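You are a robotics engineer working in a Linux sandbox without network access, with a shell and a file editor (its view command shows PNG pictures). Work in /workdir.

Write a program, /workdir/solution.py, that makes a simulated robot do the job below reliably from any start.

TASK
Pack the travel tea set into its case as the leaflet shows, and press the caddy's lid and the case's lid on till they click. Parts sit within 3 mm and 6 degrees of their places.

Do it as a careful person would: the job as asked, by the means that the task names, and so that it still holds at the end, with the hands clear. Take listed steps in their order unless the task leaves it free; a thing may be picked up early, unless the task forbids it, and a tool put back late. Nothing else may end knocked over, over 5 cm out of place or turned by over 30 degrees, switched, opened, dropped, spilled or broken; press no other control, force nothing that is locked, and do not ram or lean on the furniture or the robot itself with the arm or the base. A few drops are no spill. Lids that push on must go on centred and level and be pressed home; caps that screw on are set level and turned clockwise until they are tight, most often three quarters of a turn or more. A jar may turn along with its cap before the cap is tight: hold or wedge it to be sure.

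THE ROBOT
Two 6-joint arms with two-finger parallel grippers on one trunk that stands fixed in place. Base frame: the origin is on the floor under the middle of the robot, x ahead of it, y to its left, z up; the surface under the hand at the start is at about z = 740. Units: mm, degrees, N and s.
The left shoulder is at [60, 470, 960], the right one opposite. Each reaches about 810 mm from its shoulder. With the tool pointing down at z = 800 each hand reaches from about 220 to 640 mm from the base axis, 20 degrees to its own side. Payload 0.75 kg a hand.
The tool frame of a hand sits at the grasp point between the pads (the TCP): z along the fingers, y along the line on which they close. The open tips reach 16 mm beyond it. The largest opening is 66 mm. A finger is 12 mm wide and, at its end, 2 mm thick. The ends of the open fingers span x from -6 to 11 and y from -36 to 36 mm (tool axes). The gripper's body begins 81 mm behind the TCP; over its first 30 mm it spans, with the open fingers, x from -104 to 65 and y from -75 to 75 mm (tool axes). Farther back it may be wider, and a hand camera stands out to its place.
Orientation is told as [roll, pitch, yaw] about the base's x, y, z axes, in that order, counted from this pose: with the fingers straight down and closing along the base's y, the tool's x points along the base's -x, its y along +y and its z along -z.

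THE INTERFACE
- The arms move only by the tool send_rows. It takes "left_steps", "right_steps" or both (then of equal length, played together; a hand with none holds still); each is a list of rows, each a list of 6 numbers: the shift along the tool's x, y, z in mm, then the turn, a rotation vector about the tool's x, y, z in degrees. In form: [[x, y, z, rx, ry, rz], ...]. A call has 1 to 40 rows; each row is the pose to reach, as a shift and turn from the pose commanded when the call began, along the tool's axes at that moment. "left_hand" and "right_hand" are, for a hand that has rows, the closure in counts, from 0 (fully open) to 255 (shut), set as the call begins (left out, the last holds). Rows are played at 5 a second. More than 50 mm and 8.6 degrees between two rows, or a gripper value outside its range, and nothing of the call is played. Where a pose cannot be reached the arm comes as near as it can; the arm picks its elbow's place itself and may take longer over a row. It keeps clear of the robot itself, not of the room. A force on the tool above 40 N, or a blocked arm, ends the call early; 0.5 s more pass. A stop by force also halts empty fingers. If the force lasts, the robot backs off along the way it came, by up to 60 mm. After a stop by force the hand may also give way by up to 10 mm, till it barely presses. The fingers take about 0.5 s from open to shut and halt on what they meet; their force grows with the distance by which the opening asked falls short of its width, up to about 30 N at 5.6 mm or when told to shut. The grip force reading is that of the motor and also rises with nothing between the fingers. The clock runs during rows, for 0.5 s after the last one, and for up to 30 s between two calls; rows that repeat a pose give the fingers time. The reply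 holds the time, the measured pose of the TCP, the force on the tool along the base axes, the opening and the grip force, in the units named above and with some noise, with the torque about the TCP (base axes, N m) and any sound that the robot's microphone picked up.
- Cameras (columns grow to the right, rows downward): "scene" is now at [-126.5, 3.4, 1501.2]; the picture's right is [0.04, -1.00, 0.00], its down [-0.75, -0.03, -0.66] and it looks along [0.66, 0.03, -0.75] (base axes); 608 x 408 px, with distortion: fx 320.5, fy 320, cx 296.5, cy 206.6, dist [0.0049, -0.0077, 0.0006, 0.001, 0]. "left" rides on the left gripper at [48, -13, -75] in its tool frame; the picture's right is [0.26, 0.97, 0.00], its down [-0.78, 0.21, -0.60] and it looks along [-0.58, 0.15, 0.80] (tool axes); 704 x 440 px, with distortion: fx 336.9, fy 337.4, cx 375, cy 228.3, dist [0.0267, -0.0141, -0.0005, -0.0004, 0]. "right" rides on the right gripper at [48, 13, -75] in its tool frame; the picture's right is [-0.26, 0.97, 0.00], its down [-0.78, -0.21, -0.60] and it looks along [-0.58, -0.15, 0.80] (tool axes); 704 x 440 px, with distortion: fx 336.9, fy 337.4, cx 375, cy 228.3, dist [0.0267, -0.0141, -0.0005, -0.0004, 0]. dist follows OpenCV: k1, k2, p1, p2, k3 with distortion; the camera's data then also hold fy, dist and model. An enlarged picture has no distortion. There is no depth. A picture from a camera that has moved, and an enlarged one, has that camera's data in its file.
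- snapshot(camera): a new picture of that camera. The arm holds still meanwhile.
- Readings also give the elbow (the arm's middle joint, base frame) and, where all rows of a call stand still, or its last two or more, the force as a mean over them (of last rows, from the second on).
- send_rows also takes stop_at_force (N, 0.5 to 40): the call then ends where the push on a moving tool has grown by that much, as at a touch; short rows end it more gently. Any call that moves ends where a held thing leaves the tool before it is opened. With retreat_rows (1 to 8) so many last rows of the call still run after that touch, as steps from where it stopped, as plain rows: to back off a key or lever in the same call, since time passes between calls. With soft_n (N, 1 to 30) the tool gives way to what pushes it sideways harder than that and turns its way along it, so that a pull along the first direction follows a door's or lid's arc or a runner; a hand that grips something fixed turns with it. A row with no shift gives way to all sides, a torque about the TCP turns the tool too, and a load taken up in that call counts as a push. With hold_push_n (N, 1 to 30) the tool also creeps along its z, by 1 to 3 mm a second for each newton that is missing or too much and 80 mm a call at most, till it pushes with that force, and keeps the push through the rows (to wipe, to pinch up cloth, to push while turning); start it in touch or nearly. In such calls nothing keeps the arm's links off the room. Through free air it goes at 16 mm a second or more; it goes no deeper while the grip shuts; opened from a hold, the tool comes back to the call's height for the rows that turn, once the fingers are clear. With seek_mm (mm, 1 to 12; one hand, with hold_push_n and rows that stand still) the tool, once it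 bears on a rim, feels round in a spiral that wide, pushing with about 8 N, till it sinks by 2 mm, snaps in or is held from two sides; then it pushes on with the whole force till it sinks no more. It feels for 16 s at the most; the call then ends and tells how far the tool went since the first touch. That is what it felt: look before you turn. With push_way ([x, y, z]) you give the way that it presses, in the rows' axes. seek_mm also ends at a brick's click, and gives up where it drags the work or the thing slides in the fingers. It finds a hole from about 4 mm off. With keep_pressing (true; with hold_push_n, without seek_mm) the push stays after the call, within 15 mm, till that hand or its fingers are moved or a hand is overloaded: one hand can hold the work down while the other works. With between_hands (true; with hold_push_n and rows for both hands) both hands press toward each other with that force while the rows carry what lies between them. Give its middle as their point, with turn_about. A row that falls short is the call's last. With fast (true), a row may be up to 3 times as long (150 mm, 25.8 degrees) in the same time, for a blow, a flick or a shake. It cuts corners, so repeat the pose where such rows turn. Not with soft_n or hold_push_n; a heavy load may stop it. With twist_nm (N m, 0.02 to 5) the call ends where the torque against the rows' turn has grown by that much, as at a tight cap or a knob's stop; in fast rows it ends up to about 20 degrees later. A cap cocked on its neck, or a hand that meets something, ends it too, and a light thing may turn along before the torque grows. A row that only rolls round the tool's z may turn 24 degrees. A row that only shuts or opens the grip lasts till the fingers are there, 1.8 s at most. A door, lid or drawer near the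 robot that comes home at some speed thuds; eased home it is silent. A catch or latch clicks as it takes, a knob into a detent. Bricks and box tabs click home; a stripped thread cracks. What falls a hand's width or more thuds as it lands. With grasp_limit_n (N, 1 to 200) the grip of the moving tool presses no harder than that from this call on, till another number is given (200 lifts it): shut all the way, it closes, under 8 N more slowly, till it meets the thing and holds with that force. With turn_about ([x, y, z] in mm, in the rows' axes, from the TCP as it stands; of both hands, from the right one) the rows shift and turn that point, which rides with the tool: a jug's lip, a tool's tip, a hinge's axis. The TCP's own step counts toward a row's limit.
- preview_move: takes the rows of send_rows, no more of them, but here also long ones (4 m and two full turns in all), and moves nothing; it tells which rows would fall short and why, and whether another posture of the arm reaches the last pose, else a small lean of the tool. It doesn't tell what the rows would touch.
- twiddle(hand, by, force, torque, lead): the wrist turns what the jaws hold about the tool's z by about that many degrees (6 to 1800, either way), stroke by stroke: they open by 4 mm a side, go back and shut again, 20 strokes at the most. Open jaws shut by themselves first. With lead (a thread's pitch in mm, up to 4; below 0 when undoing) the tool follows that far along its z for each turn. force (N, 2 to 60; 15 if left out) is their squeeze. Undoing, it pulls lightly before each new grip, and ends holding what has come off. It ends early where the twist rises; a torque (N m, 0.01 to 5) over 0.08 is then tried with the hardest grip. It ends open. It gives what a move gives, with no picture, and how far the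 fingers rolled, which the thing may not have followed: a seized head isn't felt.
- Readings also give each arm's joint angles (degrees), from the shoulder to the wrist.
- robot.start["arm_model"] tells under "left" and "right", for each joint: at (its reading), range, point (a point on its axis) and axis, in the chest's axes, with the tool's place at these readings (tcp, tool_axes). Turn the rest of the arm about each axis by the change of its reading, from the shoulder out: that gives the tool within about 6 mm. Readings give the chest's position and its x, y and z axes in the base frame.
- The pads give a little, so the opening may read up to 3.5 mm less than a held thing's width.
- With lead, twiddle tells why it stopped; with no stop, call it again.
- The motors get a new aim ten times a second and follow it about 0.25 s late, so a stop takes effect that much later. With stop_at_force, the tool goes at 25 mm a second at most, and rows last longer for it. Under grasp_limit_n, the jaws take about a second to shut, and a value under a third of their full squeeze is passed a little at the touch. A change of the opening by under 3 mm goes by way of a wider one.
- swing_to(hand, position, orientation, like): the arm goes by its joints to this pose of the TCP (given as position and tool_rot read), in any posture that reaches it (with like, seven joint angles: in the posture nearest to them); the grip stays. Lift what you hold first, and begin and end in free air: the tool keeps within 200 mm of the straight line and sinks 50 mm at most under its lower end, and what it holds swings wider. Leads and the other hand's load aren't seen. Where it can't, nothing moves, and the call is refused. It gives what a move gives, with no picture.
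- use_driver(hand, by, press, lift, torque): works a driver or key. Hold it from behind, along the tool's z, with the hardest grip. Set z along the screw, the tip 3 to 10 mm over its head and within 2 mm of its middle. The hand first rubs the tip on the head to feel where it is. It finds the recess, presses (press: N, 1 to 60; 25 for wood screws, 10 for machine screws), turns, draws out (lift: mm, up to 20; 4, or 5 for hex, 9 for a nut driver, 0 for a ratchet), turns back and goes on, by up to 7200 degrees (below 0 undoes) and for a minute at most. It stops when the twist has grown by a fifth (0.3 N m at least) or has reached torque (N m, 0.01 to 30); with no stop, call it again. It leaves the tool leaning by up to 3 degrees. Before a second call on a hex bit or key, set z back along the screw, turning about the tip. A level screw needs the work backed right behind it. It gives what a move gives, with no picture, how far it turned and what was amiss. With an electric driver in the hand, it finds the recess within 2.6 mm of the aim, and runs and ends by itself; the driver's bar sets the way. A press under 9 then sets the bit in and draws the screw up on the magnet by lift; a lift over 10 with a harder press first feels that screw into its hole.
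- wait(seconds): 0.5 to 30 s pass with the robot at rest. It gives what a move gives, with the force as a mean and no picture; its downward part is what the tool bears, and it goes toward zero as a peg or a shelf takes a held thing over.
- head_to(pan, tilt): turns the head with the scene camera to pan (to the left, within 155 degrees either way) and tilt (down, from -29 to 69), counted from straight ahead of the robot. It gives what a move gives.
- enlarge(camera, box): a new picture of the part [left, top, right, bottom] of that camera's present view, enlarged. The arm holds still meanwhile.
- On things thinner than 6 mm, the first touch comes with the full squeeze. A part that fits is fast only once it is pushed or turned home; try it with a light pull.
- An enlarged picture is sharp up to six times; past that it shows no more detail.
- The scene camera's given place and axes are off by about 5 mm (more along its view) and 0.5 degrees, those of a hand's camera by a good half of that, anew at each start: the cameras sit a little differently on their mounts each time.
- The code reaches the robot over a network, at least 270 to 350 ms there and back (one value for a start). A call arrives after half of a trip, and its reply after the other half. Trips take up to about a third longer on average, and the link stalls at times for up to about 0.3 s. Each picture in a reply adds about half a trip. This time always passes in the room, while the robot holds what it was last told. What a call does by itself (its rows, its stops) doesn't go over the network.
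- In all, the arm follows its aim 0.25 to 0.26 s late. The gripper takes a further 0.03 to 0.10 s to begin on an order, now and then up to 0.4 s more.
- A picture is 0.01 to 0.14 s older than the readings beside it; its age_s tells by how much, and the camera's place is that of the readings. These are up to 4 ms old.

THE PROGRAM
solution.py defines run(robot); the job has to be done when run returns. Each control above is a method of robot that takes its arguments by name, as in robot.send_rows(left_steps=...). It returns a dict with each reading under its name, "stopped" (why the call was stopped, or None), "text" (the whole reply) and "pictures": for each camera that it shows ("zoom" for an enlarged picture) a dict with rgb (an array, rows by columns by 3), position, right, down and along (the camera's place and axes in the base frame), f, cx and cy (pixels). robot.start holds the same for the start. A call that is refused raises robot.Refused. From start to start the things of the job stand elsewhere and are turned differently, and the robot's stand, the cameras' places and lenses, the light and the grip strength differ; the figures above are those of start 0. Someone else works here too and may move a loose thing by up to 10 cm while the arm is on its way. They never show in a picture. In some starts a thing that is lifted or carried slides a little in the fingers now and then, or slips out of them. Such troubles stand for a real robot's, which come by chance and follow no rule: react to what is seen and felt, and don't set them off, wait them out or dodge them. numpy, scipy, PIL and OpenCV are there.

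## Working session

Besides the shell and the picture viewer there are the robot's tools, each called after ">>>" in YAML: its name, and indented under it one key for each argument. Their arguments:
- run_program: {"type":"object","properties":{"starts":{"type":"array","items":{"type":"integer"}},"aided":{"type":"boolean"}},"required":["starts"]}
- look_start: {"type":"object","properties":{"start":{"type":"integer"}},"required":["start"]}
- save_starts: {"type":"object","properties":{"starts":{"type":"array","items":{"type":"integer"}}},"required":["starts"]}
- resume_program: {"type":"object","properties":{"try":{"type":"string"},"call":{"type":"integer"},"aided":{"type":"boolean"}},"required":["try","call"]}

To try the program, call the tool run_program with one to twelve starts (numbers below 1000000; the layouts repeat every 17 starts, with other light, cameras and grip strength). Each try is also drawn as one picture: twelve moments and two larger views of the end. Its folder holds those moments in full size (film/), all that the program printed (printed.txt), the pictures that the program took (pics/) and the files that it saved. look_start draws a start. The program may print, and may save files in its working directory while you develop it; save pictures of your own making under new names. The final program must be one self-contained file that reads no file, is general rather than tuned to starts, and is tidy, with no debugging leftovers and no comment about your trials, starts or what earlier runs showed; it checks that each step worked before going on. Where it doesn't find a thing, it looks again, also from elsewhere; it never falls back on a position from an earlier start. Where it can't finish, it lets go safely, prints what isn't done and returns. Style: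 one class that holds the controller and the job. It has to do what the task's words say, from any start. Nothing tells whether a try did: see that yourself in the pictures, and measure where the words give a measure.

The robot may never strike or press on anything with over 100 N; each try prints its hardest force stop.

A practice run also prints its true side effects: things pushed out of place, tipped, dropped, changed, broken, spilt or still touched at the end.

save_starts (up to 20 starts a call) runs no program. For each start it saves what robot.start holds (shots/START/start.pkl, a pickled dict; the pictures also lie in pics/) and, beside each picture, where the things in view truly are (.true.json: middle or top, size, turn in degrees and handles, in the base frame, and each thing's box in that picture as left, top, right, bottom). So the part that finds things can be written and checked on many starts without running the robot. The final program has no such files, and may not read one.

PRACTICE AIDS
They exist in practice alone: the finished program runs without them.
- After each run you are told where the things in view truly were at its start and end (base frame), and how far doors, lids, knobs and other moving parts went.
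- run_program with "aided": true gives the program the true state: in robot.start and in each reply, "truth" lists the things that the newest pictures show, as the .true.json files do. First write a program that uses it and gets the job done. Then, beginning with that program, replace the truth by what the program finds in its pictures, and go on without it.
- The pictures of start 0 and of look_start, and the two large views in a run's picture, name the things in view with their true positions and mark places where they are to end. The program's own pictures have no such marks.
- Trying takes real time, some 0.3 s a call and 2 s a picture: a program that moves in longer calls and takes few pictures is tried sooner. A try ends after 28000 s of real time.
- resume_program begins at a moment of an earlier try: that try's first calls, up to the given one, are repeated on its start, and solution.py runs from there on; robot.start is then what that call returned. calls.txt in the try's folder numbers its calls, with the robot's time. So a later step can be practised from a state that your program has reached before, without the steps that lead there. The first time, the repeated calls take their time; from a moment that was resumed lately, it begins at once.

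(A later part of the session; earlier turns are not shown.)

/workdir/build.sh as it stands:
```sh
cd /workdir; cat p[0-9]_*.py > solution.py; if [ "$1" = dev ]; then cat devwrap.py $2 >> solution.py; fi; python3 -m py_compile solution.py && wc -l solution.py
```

```bash
cd /workdir && bash build.sh dev && cat p6_job.py | sed -n 1,400p
```

```text
1760 solution.py

# ---------------------------------------------------------------- grips and steps

FULL_OPENING = 66.0

# The spot on a part where the fingers bear (they close along its y), how far the tips reach below
# that, how thick the part is there, and how wide the fingers stand before and after they hold it.
Grip = namedtuple('Grip', 'spot depth width before after')


def grips(height, *rest, offset=0):
    return [Grip(upright(0, y, height), *rest) for y in sorted({offset, -offset})]


def web_grips():
    """The case is taken by the foam between two of its wells."""
    for (*first, near, _), (*second, far, _) in permutations(WELLS.values(), 2):
        way = np.subtract(second, first)
        width = norm(way) - near - far
        if width < 45:
            spot = upright(*first + unit(way) * (near + width / 2), FOAM_TOP - 4, np.arctan2(way[1], way[0]) / RAD - 90)
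            yield Grip(spot, 5, width, width + 16, width + 14)


GRIPS = {
    'case': list(web_grips()),
    'pitcher': grips(50, 10, 2.5, 18, 9, offset=34.8),
    'teapot': grips(40, 4, 7.5, 20, 13, offset=33.2),
    'strainer': grips(29, 7, 7.3, 20, 12, offset=28.9),
    'teapot lid': grips(24, 6, 15, 36, 26),
    'cup': grips(29, 8, 52, 66, 59),
    'caddy': grips(42, 7, 44, 62, 50),
    'caddy lid': grips(10, 5.5, 46, 62, 54),
    'scoop': grips(14, 4.5, 2.5, 13, 8, offset=9.75),
    'persimmon': grips(12, 3, 38, 56, 43),
    'case lid': grips(86, 13, 16, 44, 36),
}
EMPTY = 0.9                                         # the opening below which nothing is held
WEIGHTS = {'case': 3.0, 'case lid': 1.7}            # N that the arm bears; the other parts hardly count
SKEWS = {'case': 10, 'case lid': 13, 'scoop': 13}   # how far askew the fingers may take these, to reach them

# Where a part goes, the height of its foot in the case, how far above that seat it first meets what
# takes it in, how far above the seat it is let go, and how closely it follows the part below it.
Step = namedtuple('Step', 'kind place foot entry drop follow', defaults=[0])
PLACES = {**{name: well[:2] for name, well in WELLS.items()}, 'slot': SLOT[:2], 'top': (0, 0)}
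LEAFLET = [
    Step('pitcher', 'pot', 8, 30, 0.5),
    Step('teapot', 'pot', 27, 36, 1, follow=0.6),
    Step('strainer', 'pot', 38, 29, 13.5, follow=0.7),
    Step('teapot lid', 'pot', 62, 10, 0.5, follow=0.6),
    *[Step('cup', well, 14.5 + 9.7 * layer, 12, 4.5) for layer in range(3) for well in ('cups 1', 'cups 2')],
    Step('caddy', 'caddy', 8, 30, 0.5),
    Step('caddy lid', 'caddy', 59, 7, 0, follow=1),
    Step('scoop', 'slot', 31, 7, 0.5),
    Step('persimmon', 'persimmon', 24, 14, 6.5),
    Step('case lid', 'top', 30, 8, 0),
]
SNAP_LIDS = ('caddy lid', 'case lid')

# How a part is handled: hold is the tool's pose in the part's frame, and turn is the part's turn,
# which does not show on it, against the place where it goes.
Plan = namedtuple('Plan', 'cost arm grip lean hold turn')


class Setback(Exception):
    """Something went amiss; the step is begun again after a fresh look."""


def paced(start, orders):
    """The same poses, with more between those that lie too far apart for one row."""
    result = []
    for order in orders:
        twist = gap(start, order)
        count = int(max(norm(twist[:3]) / 49, norm(twist[3:]) / 8.4)) + 1
        result += [nudged(start, twist * (k + 1) / count) for k in range(count)]
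        start = order
    return result


def at_least(tool, height):
    """The pose, raised to this height if it lies lower."""
    return shifted(tool, Z * max(height - tool[2, 3], 0))


# ---------------------------------------------------------------- the job

class Packer:
    """Drives the robot through the job."""
    HOME = np.array([365.0, 10.0])   # where both hands reach all over the case from above
    PARKING = np.array([340.0, 450.0, 1070.0])
    LOOKOUTS = [(380, 330, 900), (350, 120, 900), (260, 480, 930), (260, 100, 930), (470, 420, 930), (470, 180, 930)]
    WATCH_POSTS = [(-122, 20, -8), (-75, 15, -3), (-100, 20, -6), (-135, 15, -8), (-60, 15, 0)]   # bearing, lean, turn
    NUDGES = [(0, 0), (0, 0), (-1, 0), (1, 0), (0, -1), (0, 1), *product((-1.5, 1.5), repeat=2)]
    ROLLS = [0, 0, 70, -70, 0, 120, -120]   # the wrist's favoured roll, so that a retry goes about it another way
    TRUNK_FRONT, TRUNK_TOP = 190, 845       # as the arms' readings go
    MAP_PITCH = 5

    def __init__(self, robot):
        self.robot, self.belief = robot, Belief()
        self.arms = [Arm(self.belief, side, robot.start) for side in ('left', 'right')]
        self.head = Frame(self.belief, pose(), spread(6, 0.6))
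        self.case = Thing(self.belief, 'case')
        self.things = [self.case] + [Thing(self.belief, step.kind) for step in LEAFLET]
        self.stacks = {place: [] for place in PLACES}
        self.bare = self.back = None   # the chart of the table
        self.in_work = None            # the part of the present step, once it is chosen
        self.roll = 0

    # ------------------------------------------------------------ the job, step by step

    def run(self):
        steps = list(LEAFLET)
        try:
            self.persist(self.get_ready)
            while steps:
                self.persist(self.pack, steps[0])
                steps.pop(0)
        except Exception as trouble:
            print(f'Giving up: {trouble}. Not done:', ', '.join(step.kind for step in steps))
        try:
            self.persist(self.clear_hands, tries=3)
        except Setback as setback:
            print(f'The hands are not clear: {setback}.')

    def persist(self, action, *arguments, tries=10):
        """Does something; after a setback it frees the hands, looks at all again and begins anew."""
        for attempt in range(tries):
            self.roll = self.ROLLS[attempt % len(self.ROLLS)]
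            try:
                if attempt:
                    self.clear_hands()
                    self.survey()
                return action(*arguments)
            except (Setback, self.robot.Refused) as setback:
                print(f'Setback: {setback}.')
                last = setback
        raise Setback(last)

    def get_ready(self):
        """Finds all the things, and learns from them how each arm's readings err."""
        for arm in self.arms:
            self.match(Picture(self.robot.start['pictures'][arm.side]), arm.camera, arm.tool, fingers(arm.opening))
            self.swing(arm, self.PARKING * [1, arm.sign, 1])
        self.call('head_to', pan=0, tilt=52)
        self.survey()
        for arm in self.arms:
            for lookout in self.LOOKOUTS[:2]:
                self.look_out(arm, lookout)

    def pack(self, step):
        """Puts the next part in its seat, unless an earlier attempt has left it there."""
        self.bring_case()
        part = self.choose(step)
        if part.parent is not self.case or not self.sits(part, step):
            plan = self.plan(part, shifted(self.seat(step), Z * step.drop))
            if plan is None or plan.lean > 20 and self.plan(part).lean > 10 or plan.arm.skew(part.pose @ plan.hold) > 6:
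                self.set_aside(part)
                plan = self.plan(part, shifted(self.seat(step), Z * step.drop))
            self.pick(part, plan)
            self.insert(part, plan, step)
        if part.kind in SNAP_LIDS:
            self.press_home(part)
        off = gap(self.seat(step), part.pose)[:2]
        print(f'Packed the {part.kind}: {norm(off):.1f} mm, {tilt_of(part.pose):.0f} deg off' + ', clicked' * part.snapped)
        self.stacks[step.place].append(part)
        self.in_work = None

    def choose(self, step):
        """The part for a step: the one in work, looked for in the case if it is not on the table, or the nearest."""
        if self.case.lost:
            raise Setback('the case is not to be seen')
        if self.in_work and (self.in_work.lost or self.in_work.parent is self.case):
            self.search_case(self.in_work, step)
            if not self.in_work.lost:
                return self.in_work
        loose = [thing for thing in self.loose_parts() if thing.kind == step.kind]
        if not loose:
            raise Setback(f'the {step.kind} is not to be seen')
        self.in_work = min(loose, key=lambda thing: norm(thing.place - self.case.place))
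        return self.in_work

    def seat(self, step, follow=0):
        """The pose in which a part belongs, or a share of the way from there to the middle of the part below."""
        spot = np.array(PLACES[step.place], float)
        for below in self.stacks[step.place][-1:]:
            spot += follow * (apply(below.local, Z * below.shape.height)[:2] - spot)
        return self.case.pose @ upright(*spot, step.foot)

    def sits(self, part, step, above=0.0):
        """Whether a part lies level in its seat, or at most so far above it. Wells and rims hold most parts centred."""
        off, tilt = gap(self.seat(step), part.pose), tilt_of(part.pose)
        leeway = 2.2 + 0.3 * part.misses if part.kind in ('cup', 'teapot lid') else 4
        return norm(off[:2]) < leeway and tilt < 5 and -4 < off[2] < above + 4 - tilt * RAD * part.shape.radius / 2

    def bring_case(self):
        """Clears the way for the case and slides it to where both hands work well."""
        if self.case.lost or norm(self.case.place[:2] - self.HOME) < 45 and abs(wrapped(yaw_of(self.case.pose) - 90, 180)) < 25:
            return
        routes = [self.route(self.HOME + [0, aside], lateness) for aside in (0, 25) for lateness in (1, 0.4, 2.5, 0.1, 10)]
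        route = min(routes, key=lambda route: sum(thing.shape.radius ** 2 for thing in self.in_the_way(route)))
        swept = np.vstack([apply(where, self.case.shape.outline * share) for where in route for share in (0.3, 0.7, 1.1)])
        for thing in self.in_the_way(route):
            self.set_aside(thing, swept)
        plan = self.plan(self.case, route[-1])
        if plan is None:
            return
        arm = plan.arm
        self.grasp(self.case, plan)
        self.move(arm, *[shifted(where @ plan.hold, Z * 2) for where in route[1:]], speed=70, free=False)
        self.move(arm, route[-1] @ plan.hold, speed=40, free=False)
        self.let_go(arm)
        self.case.reset(upright(*self.case.place[:2], TABLE, yaw_of(self.case.pose)), doubt_on_table(4, 3))
        self.inspect(arm, self.case)

    def route(self, end, lateness):
        """Poses that take the case to lie across the robot at the end; it turns early or late on the way."""
        start, yaw = self.case.place[:2], yaw_of(self.case.pose)
        turn = wrapped(90 - yaw, 180)
        return [upright(*start + (end - start) * share ** max(1, 1 / lateness), TABLE, yaw + turn * share ** max(1, lateness))
                for share in np.linspace(0, 1, 15)]

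    def in_the_way(self, route):
        def blocks(thing):
            hull = apply(thing.pose, thing.shape.hull)
            rooms = [self.case.shape.distance(apply(inverse(where), hull)).min() for where in route]
            return min(rooms) < min(20, rooms[0] - 1)
        return sorted(filter(blocks, self.loose_parts()), key=lambda thing: thing.place[0])

    def loose_parts(self):
        return [thing for thing in self.things[1:] if thing.parent is None and not thing.lost]

    def set_aside(self, part, keep_clear=(), dig=True):
        """Moves a part to a free spot within easy reach; first, if need be, what keeps the hand from it."""
        reach = self.plan(part)
        if dig and (reach is None or reach.cost > reach.lean ** 2 / 10 + 200):
            reach = self.plan(part, ignore=self.loose_parts())
            hand = apply(part.pose @ reach.hold, hand_points(reach.grip.before)) if reach else np.zeros((1, 3))
            for thing in self.loose_parts():
                if thing is not part and thing.room(hand) < 5:
                    self.set_aside(thing, np.vstack([hand, *keep_clear]), dig=False)
        reach = self.plan(part)
        if reach is None:
            raise Setback(f'the {part.kind} is out of reach')
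        for spot in self.free_spots(part, reach.arm, keep_clear):
            plan = self.plan(part, spot)
            if plan and plan.cost < reach.cost + 150:
                self.pick(part, plan)
                return self.set_down(plan.arm, spot @ plan.turn)
        raise Setback(f'there is no room for the {part.kind}')

    # ------------------------------------------------------------ handling

    def grasp(self, part, plan):
        """Closes in on a part, looking twice, and shuts the fingers on it."""
        if plan is None:
            raise Setback(f'there is no way to take the {part.kind}')
        arm, grip = plan.arm, plan.grip

        def above(up):
            return arm.eased(part.pose @ shifted(plan.hold, Z * (part.shape.height - plan.hold[2, 3] + up)))
        self.hover(arm, above(55))
        self.inspect(arm, part)
        self.come_down(arm, at_least(above(12), self.clearance(arm, above(12), margin=4, stray=0)), speed=100)
        self.inspect(arm, part)
        self.move(arm, above(3), speed=40, opening=grip.before)
        self.settle(arm, above(3), 0.7)
        goal = arm.eased(part.pose @ plan.hold)
        self.move(arm, goal, speed=40)
        self.settle(arm, goal, 0.7, tries=2)
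        self.settle(arm, goal, 1.3, tries=2)
        if norm(gap(arm.tool.pose, goal)[:3]) > 5:
            raise Setback(f'the fingers did not get down round the {part.kind}')
        self.set_fingers(arm, 0)
        if arm.opening < EMPTY or abs(arm.opening - grip.width) > 7:
            self.set_fingers(arm, grip.before)
            raise Setback(f'the fingers did not close on the {part.kind}')
        arm.load, arm.grip, arm.origin, arm.borne = part, grip, part.pose, WEIGHTS.get(part.kind, 0.0)
        part.ride_on(arm.tool)
        part.loosen(spread((0.7, 1, 0.7), (3, 2, 1)))

    def pick(self, part, plan):
        """Takes a part, lifts it, and sees that it has come along."""
        self.grasp(part, plan)
        self.move(plan.arm, shifted(plan.arm.tool.pose, Z * 25), speed=60, free=False)
        self.inspect(plan.arm, part)
        if norm(gap(plan.hold, inverse(part.local))[:3]) > 8:
            raise Setback(f'the {part.kind} has slid in the fingers')

    def let_go(self, arm):
        """Opens the fingers as far as needed and draws them up and back, to where the camera sees the spot."""
        part, arm.load, arm.borne = arm.load, None, 0.0
        part.ride_on(None)
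        self.send(arm, [arm.order_for(arm.joints, 0)] * 2, arm.grip.after)
        self.hover(arm, at_least(arm.tool.pose, part.top + 47), speed=100, alone=False)

    def set_down(self, arm, spot):
        """Puts the held part down; by feel, if it is not seen how it hangs in the fingers."""
        part = arm.load
        self.travel(arm, at_least(spot @ inverse(part.local), self.clearance(arm, spot @ inverse(part.local))))
        seen = False
        with suppress(Setback):
            self.inspect(arm, part)
            seen = True
        tool = spot @ inverse(part.local)
        heights = [height for height in (58, 46, 34, 22, 10) if height < arm.tool.place[2] - tool[2, 3] - 6]
        blocked = self.lower(arm, tool, heights, speed=60, slack=13) > 13 or self.lower(arm, tool, [-0.5], speed=25) > 13
        if blocked and seen:
            raise Setback(f'something stands where the {part.kind} was to go')
        self.let_go(arm)
        part.reset(spot, doubt_on_table(3, 4))
        self.inspect(arm, part)

    def insert(self, part, plan, step):
        """Lowers the held part into its seat, lets go, and sees that it sits."""
        arm = plan.arm

        def goal(up, nudge=(0, 0), follow=step.follow):
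            return shifted(self.seat(step, follow) @ plan.turn @ inverse(part.local), [*nudge, up])
        if part.kind == 'case lid':
            self.take_watch(self.other(arm))
            self.travel(arm, goal(70), alone=False)
            self.inspect(arm, part)
        else:
            self.hover(arm, goal(step.entry + 35))
            self.inspect(arm, self.case, part, glimpse=self.stacks[step.place][-1:])
        for nudge in self.NUDGES:
            if self.hold_cost(arm, goal(step.drop), plan.grip.width, [part] + self.below(self.seat(step)), skew=2) == np.inf:
                raise Setback(f'the {part.kind} hangs askew in the fingers')
            self.come_down(arm, goal(step.entry + 6), speed=70)
            self.look_over(arm, part, step)
            slid = (plan.hold - inverse(part.local))[2, 3]
            if slid > 7:
                raise Setback(f'the {part.kind} has slid too far up in the fingers')
            self.move(arm, goal(step.entry + 2, nudge), speed=40)
            self.settle(arm, goal(step.entry + 2, nudge))
            drop = step.drop + np.clip(slid, 0, 5) * (step.drop > 1)
            stages = sorted({max(step.entry - depth, drop) for depth in (10, 40)}, reverse=True)
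            lag = self.lower(arm, goal(0, nudge), stages, speed=30)
            if lag > 3 and arm.tool.place[2] < goal(drop + 9)[2, 3]:
                self.press(arm, arm.tool.pose, 4)
            elif lag <= 3 and step.place == 'pot':
                self.settle(arm, goal(drop, follow=0), 0.6, tries=3)   # draws the nested parts to the middle of their well
            for thing in [self.case] + self.stacks[step.place]:
                thing.loosen(doubt_on_table(0.5, 0.3))
            self.look_over(arm, part, step)
            if part.snapped or self.sits(part, step, drop):
                break
        else:
            raise Setback(f'the {part.kind} does not go in')
        self.let_go(arm)
        part.reset(inverse(self.case.pose) @ self.seat(step) @ plan.turn, spread(1.5, 2.5), self.case)
        self.inspect(arm, part, glimpse=[self.case])
        if not part.snapped and not self.sits(part, step):
            part.misses += 1
            raise Setback(f'the {part.kind} does not sit right')

    def take_watch(self, arm):
        """Sets a hand low beside the case, from where it sees how the lid comes down."""
        posts = []
        for bearing, lean, turn in self.WATCH_POSTS:
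            place = upright(*self.case.place, bearing * arm.sign) @ pose((-260, 0, 70))
            posts.append(place @ pose(rotation=rot(Z * turn * arm.sign) @ rot(-Y * lean) @ DOWN))
        self.travel(arm, max(posts, key=lambda post: post[0, 3] > 260 and arm.reaches(post)))
        self.inspect(arm, self.case)

    def look_over(self, arm, part, step):
        """Measures a held part against what is to take it in. The case's lid hides that from its own hand."""
        if part.kind != 'case lid':
            return self.inspect(arm, part, glimpse=[self.case] + self.stacks[step.place][-1:])
        self.inspect(arm, part)
        watcher = self.other(arm)
        picture = self.look(watcher)
        for thing in (self.case, part):
            self.measure(picture, watcher.camera, thing)

    def lower(self, arm, tool, heights, speed, slack=7):
        """Goes down in stages, so that a part that catches is not forced, and tells how far it stayed behind."""
        lag = 0
        for height in heights:
            goal = shifted(tool, Z * height)
            self.move(arm, goal, speed=speed, free=False)
            lag = arm.tool.place[2] - goal[2, 3]
            if lag > slack:
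                break
        return lag

    def press(self, arm, tool, force):
        """Bears straight down on what the tool touches at this pose."""
        joints = arm.joints_for(shifted(tool, -Z * 2))
        ways = np.sign(joints - arm.joints_for(tool)) * [0, 1, 1, 0, 0, 0]
        self.send(arm, [arm.order_for(joints, ways, Z * (force - less)) for less in (3, 1, 0, 0)])

    def press_home(self, lid):
        """Presses a lid with the shut fingers, harder and harder, till it clicks."""
        top = upright(*apply(lid.pose, Z * lid.shape.height), yaw_of(lid.pose)) @ pose(rotation=DOWN)
        arm, tool = min(((arm, top @ upright(0, 0, 0, yaw)) for arm in self.arms for yaw in range(0, 360, 90)),
                        key=lambda choice: self.hold_cost(*choice, 0, [lid], skew=30))
        self.hover(arm, shifted(tool, Z * 50))
        self.inspect(arm, lid)
        tool = arm.eased(pose(apply(lid.pose, Z * lid.shape.height), tool[:3, :3]))
```

```bash
cd /workdir && cat p6_job.py | sed -n 400,800p
```

```text
        tool = arm.eased(pose(apply(lid.pose, Z * lid.shape.height), tool[:3, :3]))
        self.move(arm, shifted(tool, Z * 4), speed=60, opening=0)
        self.settle(arm, shifted(tool, Z * 4), 0.7)
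        self.move(arm, shifted(tool, -Z), speed=20, free=False)
        touch = arm.tool.pose
        for force in (8, 14, 19, 23, 27):
            if force < 20 or not lid.snapped:
                self.press(arm, touch, force)
        self.hover(arm, shifted(tool, Z * 50), speed=100)
        self.inspect(arm, lid, glimpse=[self.case])
        if not lid.snapped:
            raise Setback(f'the {lid.kind} did not click')

    def clear_hands(self):
        """Puts back what a hand holds, and parks both."""
        for arm in self.arms:
            if arm.load is self.case:
                self.let_go(arm)
            elif arm.load:
                self.set_down(arm, arm.origin)
            self.park(arm)

    # ------------------------------------------------------------ planning

    def plan(self, part, seat=None, ignore=()):
        """The least awkward way to take a part and, if a seat is given, to put it there."""
        turns = [upright(0, 0, 0, yaw) for yaw in range(0, 360, part.shape.period or 15)]
        below = [] if seat is None else self.below(seat)
        best = None
        for lean, arm, grip in product(range(0, 51, 5), self.arms, GRIPS[part.kind]):
            cost = lean ** 2 / 10
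            if best and cost > best.cost:
                break
            stance = grip.spot @ pose(rotation=rot(-Y * lean) @ DOWN) @ pose(Z * grip.depth)
            if part is not self.case:
                cost += max(-arm.sign * inverse(stance)[1, 3], 0)   # on the camera's side it hangs half out of sight

            def easiest(where, *how):
                costs = [self.hold_cost(arm, where @ turn @ stance, *how) for turn in turns]
                return min(costs), turns[np.argmin(costs)]
            taking, take = easiest(part.pose, grip.before, [*self.below(part.pose), *ignore], SKEWS.get(part.kind, 0))
            putting, put = (0, take) if seat is None or taking == np.inf else easiest(seat, grip.after, [part] + below)
            if cost + taking + putting < (best.cost if best else np.inf):
                best = Plan(cost + taking + putting, arm, grip, lean, take @ stance, put @ inverse(take))
        return best

    def below(self, where):
        return [thing for thing in self.things if thing.distance(where[:3, 3]) < 0]

    def hold_cost(self, arm, wanted, opening, but, skew=0):
        """How awkward it is to have the tool here, leaning by up to skew more; infinite where it cannot be."""
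        tool = arm.eased(wanted) if skew else wanted
        extra = norm(gap(wanted, tool)[3:])
        if extra > skew or not arm.reaches(tool):
            return np.inf
        points = apply(tool, hand_points(opening))
        near = [thing for thing in self.things if thing not in but and norm(thing.place - tool[:3, 3]) < 330]
        rooms = np.array([thing.room(points) for thing in near])
        if np.any(rooms < 0) or points[:, 2].min() < TABLE:
            return np.inf
        beyond = np.max(points[:, 0] - 0.35 * (points[:, 2] - TABLE) - np.interp(points[:, 1], *self.back)) + 10
        low = points[points[:, 2] < self.TRUNK_TOP - 15]
        cramped = self.TRUNK_FRONT - (low + arm.misreading(tool))[:, 0].min(initial=np.inf)
        roll = arm.solve(arm.flange_for(tool))[5] - self.roll
        return (np.sum(np.maximum(14 - rooms, 0) ** 2) + max(beyond, cramped, 0) * 5 + (roll / 40) ** 2 + extra ** 2
                + max(arm.stretch(tool) - 565, 0) / 2)

    def detour(self, arm, start, goal):
        """The pose to carry a small part by, so that it goes round other things, the tall ones above all."""
        grid, part = level_grid(TABLE, self.MAP_PITCH), arm.load
        tops = 100.0 * cv2.dilate(1 - self.bare, np.ones((19, 19)), borderValue=1)
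        for thing in self.things:
            if thing is not part:
                tops = np.maximum(tops, (thing.distance(grid) < part.shape.radius + 15) * (thing.top - TABLE))
        middle = arm.between(start, goal, 2)[0]
        first, centre, last = [apply(tool, part.local[:3, 3])[:2] for tool in (start, middle, goal)]
        shifts = np.array(list(product(range(-240, 241, 30), repeat=2)))
        cost = norm(shifts)
        for end in (first, last):
            cells = (np.linspace(centre + shifts, end, 60) - WORK_AREA[0]) / self.MAP_PITCH
            cost += norm(centre + shifts - end) * (5 + sample(tops, cells[..., ::-1]).mean(axis=0))
        ways = (shifted(middle, [*shift, 0]) for shift in shifts[np.argsort(cost)[:60]])
        return next((way for way in ways if self.hold_cost(arm, way, 0, self.things, skew=4) < 50), middle)

    def free_spots(self, part, arm, keep_clear):
        """Places on the table for a part, best first. The case's lid keeps its turn; the scoop points at the shoulder."""
        grid = level_grid(TABLE, self.MAP_PITCH)
        free = np.pad(self.bare, 1)
        rooms = [cv2.distanceTransform(free, cv2.DIST_L2, 5)[1:-1, 1:-1] * self.MAP_PITCH]
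        rooms += [thing.distance(grid) for thing in self.things if thing is not part]
        if len(keep_clear):
            rooms.append(KDTree(keep_clear[:, :2]).query(grid[..., :2])[0])
        offsets = grid[:55, :55] - grid[27, 27]
        footprint = part.distance(part.place + offsets) < 0 if part.kind in WEIGHTS else norm(offsets) < part.shape.radius
        room = cv2.erode(np.min(rooms, axis=0), footprint.astype(np.uint8))
        stretch = norm(grid[..., :2] - arm.shoulder[:2])
        cost = np.maximum(40 - room, 0) ** 2 / 5 + np.maximum(np.abs(stretch - 480) - 65, 0) + norm(grid - part.place) / 10
        cost[(room < 18) | (np.abs(stretch - 420) > 160)] = np.inf
        while cost.min() < np.inf:
            spot = grid.reshape(-1, 3)[cost.argmin()]
            cost[norm(grid - spot) < 70] = np.inf
            yield upright(*spot, yaw_of(part.pose) if part.kind in WEIGHTS else np.arctan2(*(spot - arm.shoulder)[1::-1]) / RAD)

    # ------------------------------------------------------------ seeing

    def survey(self):
        """Finds anew all that stands on the table; what the head does not see, the hands look for."""
        standing = [thing for thing in self.things if thing.parent is None]
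        for thing in standing:
            thing.lost = not any(part.kind == 'case lid' for part in self.contents(thing))
        view = Overview(self.panorama(), self.head.pose)
        self.identify(view, self.head)
        for arm, lookout in product(self.arms, self.LOOKOUTS):
            if any(thing.lost for thing in standing):
                self.look_out(arm, lookout)
        self.chart(view)
        for thing in standing:
            if thing.lost and thing.kind in FALLEN_TILTS:
                self.find_fallen(thing, view)

    def find_fallen(self, part, view):
        """Looks whether a part lies on its side where the chart has a blot."""
        *_, stats, middles = cv2.connectedComponentsWithStats(1 - self.bare)
        cells = middles[(stats[:, cv2.CC_STAT_AREA] > 15) & (stats[:, cv2.CC_STAT_AREA] < 400), ::-1]
        sightings = view.fallen(part.kind, [np.r_[WORK_AREA[0] + cell * self.MAP_PITCH, TABLE] for cell in cells])
        best = max(sightings, key=lambda sighting: sighting.merit, default=None)
        if best:
            part.reset(best.pose, spread((40, 40, 1), (2, 2, 20)))
            part.lost = not self.measure(view.picture, self.head, part, 0.5, start=best.seen)

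    def contents(self, holder):
        return [thing for thing in self.things if thing.parent is holder]

    def search_case(self, part, step):
        """Looks for a part where it was left in the case, at its seat, and on the foam."""
        for arm in self.arms:
            places = [part.pose] if part.parent is self.case else []
            self.travel(arm, pose((*self.seat(step)[:2, 3], TABLE + 160), DOWN))
            picture = self.look(arm)
            part.ride_on(None)
            part.lost = True
            self.measure(picture, arm.camera, self.case)
            view = Overview(picture, arm.camera.pose)
            places += [self.seat(step)] + [sighting.pose for sighting in view.sightings(part.kind, 1, TABLE + FOAM_TOP)]
            for place in places:
                part.reset(inverse(self.case.pose) @ place, spread(3, 4), self.case)
                if self.measure(picture, arm.camera, part, 0.47, mishap=part.drift()[1]) and part.local[2, 3] > step.foot - 4:
                    part.lost = False
                    return
            part.reset(NOWHERE, spread(1, 1))

    def chart(self, view):
        """Maps where there is table with nothing on it but things of the set, and how far back that goes."""
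        grid = level_grid(TABLE, self.MAP_PITCH)
        rays = (self.head.place - grid) / (self.head.place[2] - TABLE)
        bare = view.bare(grid)
        for thing, share in product(self.things, (0, 0.5, 1)):
            if not thing.lost:
                bare |= thing.distance(grid + rays * share * (thing.top - TABLE)) < 12
        self.bare = cv2.medianBlur(bare.astype(np.uint8), 5)
        behind = (self.bare == 0) & (grid[..., 0] > 560) & (self.bare[len(grid) // 2] > 0)
        self.back = grid[0, :, 1], np.where(behind, grid[..., 0], WORK_AREA[1, 0]).min(axis=0)

    def panorama(self):
        """The work area as the head sees it, pieced together from enlarged pictures."""
        whole = Picture(self.robot.snapshot(camera='scene')['pictures']['scene'])
        if not self.head.local[:3, 3].any():
            self.head.local = whole.camera
        corners = whole.pixels(apply(inverse(whole.camera), list(product(*WORK_AREA.T, (TABLE, TABLE + 60)))))
        low, high = np.maximum(corners.min(axis=0), 0), np.minimum(corners.max(axis=0), whole.size - 1)
        size = (high - low) / [3, 2] + 4
        boxes = [np.r_[corner, corner + size].round().tolist() for corner in product(
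            np.linspace(low[0], high[0] - size[0], 3), np.linspace(low[1], high[1] - size[1], 2))]
        return stitched([self.robot.enlarge(camera='scene', box=box)['pictures']['zoom'] for box in boxes])

    def look_out(self, arm, lookout):
        self.travel(arm, pose(np.multiply(lookout, [1, arm.sign, 1]), DOWN))
        self.identify(Overview(self.look(arm), arm.camera.pose), arm.camera)

    def identify(self, view, camera):
        """Pairs what a view shows with the things on the table; only lost ones may have gone far."""
        waiting = [thing for thing in self.things if thing.parent is None]
        taken = [] if self.case.lost else [(self.case.shape, self.case.pose)]
        sightings = [sighting for kind, count in Counter(thing.kind for thing in waiting).items()
                     for sighting in view.sightings(kind, count, contents=self.contents(self.case) if kind == 'case' else ())]
        for merit, kind, where, seen in sorted(sightings, key=lambda sighting: (sighting.kind != 'case', -sighting.merit)):
            alike = [thing for thing in waiting if thing.kind == kind]
            thing = min(alike, key=lambda thing: norm(thing.place - where[:3, 3]), default=None)
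            overlaps = kind != 'case' and any(shape.distance(apply(inverse(other), where[:3, 3])) < 10 for shape, other in taken)
            if merit < 0.35 or thing is None or overlaps:
                continue
            where = where @ thing.shape.twin(inverse(where) @ thing.pose)
            expected, slopes = thing.seen_from(camera)
            off = gap(expected, view.back @ where)
            if off @ np.linalg.solve(self.belief.doubt(slopes) + spread(2, 3), off) > 16:
                if not thing.lost:
                    continue
                thing.reset(where, doubt_on_table(40, 20))
            seen = seen @ thing.shape.twin(inverse(seen) @ expected)
            if self.measure(view.picture, camera, thing, start=seen):
                thing.lost = False
                waiting.remove(thing)
                taken.append((thing.shape, where))

    def look(self, arm):
        picture = Picture(self.robot.snapshot(camera=arm.side)['pictures'][arm.side])
        arm.note_camera(picture.camera)
        return picture

    def inspect(self, arm, *things, glimpse=()):
        """Measures things with a hand's camera; those to glimpse need not show."""
        picture = self.look(arm)
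        for thing in (*glimpse, *things):
            usual, mishap = thing.drift()
            thing.loosen(usual)
            if not self.measure(picture, arm.camera, thing, mishap=mishap if thing in things else None) and thing in things:
                raise Setback(f'the {thing.kind} is not where it was')

    def measure(self, picture, camera, thing, least=0.35, **hints):
        back = inverse(camera.pose)
        picture.screens = [(other.shape, back @ other.pose) for other in self.things if other is not thing and not other.lost]
        picture.screens += [(fingers(arm.opening), back @ arm.tool.pose) for arm in self.arms]
        return self.match(picture, camera, thing, thing.shape, least, **hints)

    def match(self, picture, camera, frame, shape, least=0.0, start=None, mishap=None):
        """Fits a shape where the frame is believed to be, or as far off as a mishap takes it, and learns from that."""
        expected, slopes = frame.seen_from(camera)
        doubt = self.belief.doubt(slopes) + spread(0.4, 0.4)
        fit = picture.fit(shape, expected, doubt, None if start is None else (start, spread(1.5, 1)))
        if mishap is not None:
            wider = doubt + slopes[:, frame.slots] @ mishap @ slopes[:, frame.slots].T
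            farther = picture.fit(shape, expected, wider)
            if farther and farther.score > max(fit.score if fit else 0, least) + 0.09:
                frame.loosen(mishap)
                fit, doubt = farther, wider
        if fit is None or fit.score < least:
            return False
        pull = (fit.information + np.linalg.inv(doubt)) @ gap(expected, fit.frame)
        softened = np.linalg.inv(np.eye(6) + fit.information @ spread(0.15, 0.25))
        self.belief.learn(slopes, softened @ fit.information, softened @ pull)
        return True

    # ------------------------------------------------------------ moving

    def other(self, arm):
        return self.arms[arm is self.arms[0]]

    def park(self, arm):
        spot = self.PARKING * [1, arm.sign, 1]
        if norm(arm.tool.place - spot) > 60:
            self.travel(arm, pose(spot, DOWN))
            self.swing(arm, spot)

    def clearance(self, arm, tool, margin=15, stray=100):
        """The height at which the hand and its load, posed like this, pass over all things, even if small ones stray."""
        points = hand_points(arm.opening if arm.load else FULL_OPENING)
        if arm.load:
            points = np.vstack([points, apply(arm.load.local, arm.load.shape.hull)])
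        tool = arm.eased(tool)
        spots = apply(tool, points)
        over_trunk = (spots + arm.misreading(tool))[:, 0] < self.TRUNK_FRONT
        tops = np.where(over_trunk, self.TRUNK_TOP, TABLE + 25 * bool(stray))
        for thing in self.things:
            if thing is not arm.load:
                near = thing.distance(spots) < margin + stray * (thing.parent is None and thing.kind not in WEIGHTS)
                tops[near] = np.maximum(tops[near], thing.top)
        return tool[2, 3] + margin + np.max(tops - spots[:, 2])

    def travel(self, arm, goal, speed=190, alone=True):
        """Goes up, over all that stands in the way, and down to the goal; as a rule the other arm makes room."""
        if alone and goal[2, 3] < self.PARKING[2] - 1 and not self.other(arm).load:
            self.park(self.other(arm))
        start = arm.tool.pose
        steps = [start]
        for end in [self.detour(arm, start, goal), goal] if arm.load and not arm.borne else [goal]:
            steps += arm.between(steps[-1], end, int(norm(gap(steps[-1], end)[:2]) / 15) + 1)
        heights = np.array([self.clearance(arm, step) for step in steps])
        if arm.load:
            return self.carry(arm, steps, heights)
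        height = heights.max()
        corners = [at_least(end, height) for end in (start, goal) if height > end[2, 3] + 1]
        if arm.opening < FULL_OPENING - 2 and height > start[2, 3] + 1:
            self.move(arm, corners.pop(0), speed=speed, free=False)
        self.move(arm, *corners, goal, speed=speed, opening=FULL_OPENING)

    def carry(self, arm, steps, heights):
        """Takes a load along gently, over one hump that is nowhere higher than it has to be."""
        heights[[0, -1]] = np.maximum(heights[[0, -1]], [steps[0][2, 3], steps[-1][2, 3]])
        heights = maximum_filter1d(heights, 3)
        heights = np.minimum(np.maximum.accumulate(heights), np.maximum.accumulate(heights[::-1])[::-1])
        path = [shifted(step, Z * (height - step[2, 3])) for step, height in zip(steps, heights)]
        self.move(arm, *path, steps[-1], speed=76)

    def hover(self, arm, tool, **how):
        """Travels to this pose, but drawn back toward the camera's side, from where the spot below is seen."""
        spot = shifted(tool, unit(tool[:3, 0] * [1, 1, 0]) * 27)
        self.travel(arm, at_least(spot, self.clearance(arm, spot)), **how)

    def come_down(self, arm, goal, speed):
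        """Goes level till it is above the goal, and then straight down."""
        self.move(arm, at_least(goal, arm.tool.place[2]), goal, speed=speed)

    def move(self, arm, *goals, speed=190, opening=None, free=True):
        """Takes the tool through these poses in straight lines; in free air it has to arrive."""
        path = [arm.tool.pose]
        for goal in goals:
            path += arm.between(path[-1], goal, int(norm(gap(path[-1], goal)[:3]) / speed * 5) + 1)
        joints = np.array([arm.joints] + [arm.joints_for(arm.eased(step)) for step in path[1:]])
        steps = np.diff(joints, axis=0)
        ways = np.sign(steps) * (np.abs(steps) > [0.03, 0.06, 0.08, 0.08, 0.1, 0.15])
        orders = [arm.order_for(*row, -Z * arm.borne) for row in zip(joints[1:], ways)]
        orders += [orders[-1], arm.order_for(joints[-1], 0.3 * ways[-1], -Z * arm.borne)]
        self.send(arm, paced(arm.commanded, orders), opening)
        if free and np.abs(joints[-1] - arm.joints).max() > 4:
            raise Setback(f'the {arm.side} arm did not get where it was sent')

    def settle(self, arm, goal, within=0.4, tries=6):
        """Corrects the pose till the readings agree with it."""
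        bias = np.zeros(6)
        for attempt in range(tries):
            miss = gap(arm.tool.pose, arm.eased(goal))
            if norm(miss[:2]) < within and abs(miss[2]) < 3 * within and norm(miss[3:]) < 2 * within:
                break
            bias += 0.3 * miss * bool(attempt)
            self.move(arm, nudged(goal, bias), speed=40)

    def set_fingers(self, arm, opening):
        self.send(arm, [arm.commanded] * 2, opening)

    def swing(self, arm, position):
        self.call('swing_to', hand=arm.side, position=list(position), orientation=[0, 0, 0])
        arm.commanded = pose(position, DOWN)

    def send(self, arm, orders, opening=None):
        """Plays commanded poses, and sets the opening of the fingers as they begin."""
        grip = {} if opening is None else {arm.side + '_hand': round(255 * (1 - opening / FULL_OPENING))}
        while orders:
            steps = [inverse(arm.commanded) @ order for order in orders[:40]]
            steps = list(takewhile(lambda step: norm(rotvec(step)) < 170, steps))
            rows = [np.r_[step[:3, 3], rotvec(step)].tolist() for step in steps]
            reply = self.call('send_rows', **{arm.side + '_steps': rows}, **grip)
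            arm.commanded, orders = orders[len(steps) - 1], orders[len(steps):]
            short = any('out of reach' in key for key in reply)
            if reply['stopped'] or short:
                arm.commanded = arm.reading(reply)
            if arm.load and arm.opening < EMPTY:
                part, arm.load, arm.borne = arm.load, None, 0.0
                part.reset(upright(*part.place[:2], TABLE, yaw_of(part.pose)), doubt_on_table(40, 20))
                raise Setback(f'the {part.kind} slipped out of the fingers')
            if reply['stopped'] or short:
                raise Setback(reply['stopped'] or f'the {arm.side} arm fell short')

    def call(self, control, **arguments):
        reply = getattr(self.robot, control)(**arguments)
        for arm in self.arms:
            before = arm.joints
            arm.note(reply)
            arm.tool.loosen(spread(0.2, 0.06) * min(norm(arm.joints - before) / 40, 1))
        if self.in_work and self.in_work.kind in SNAP_LIDS and 'snap' in str(reply.get('heard')):
            self.in_work.snapped = True
        return reply


def run(robot):
    Packer(robot).run()
```

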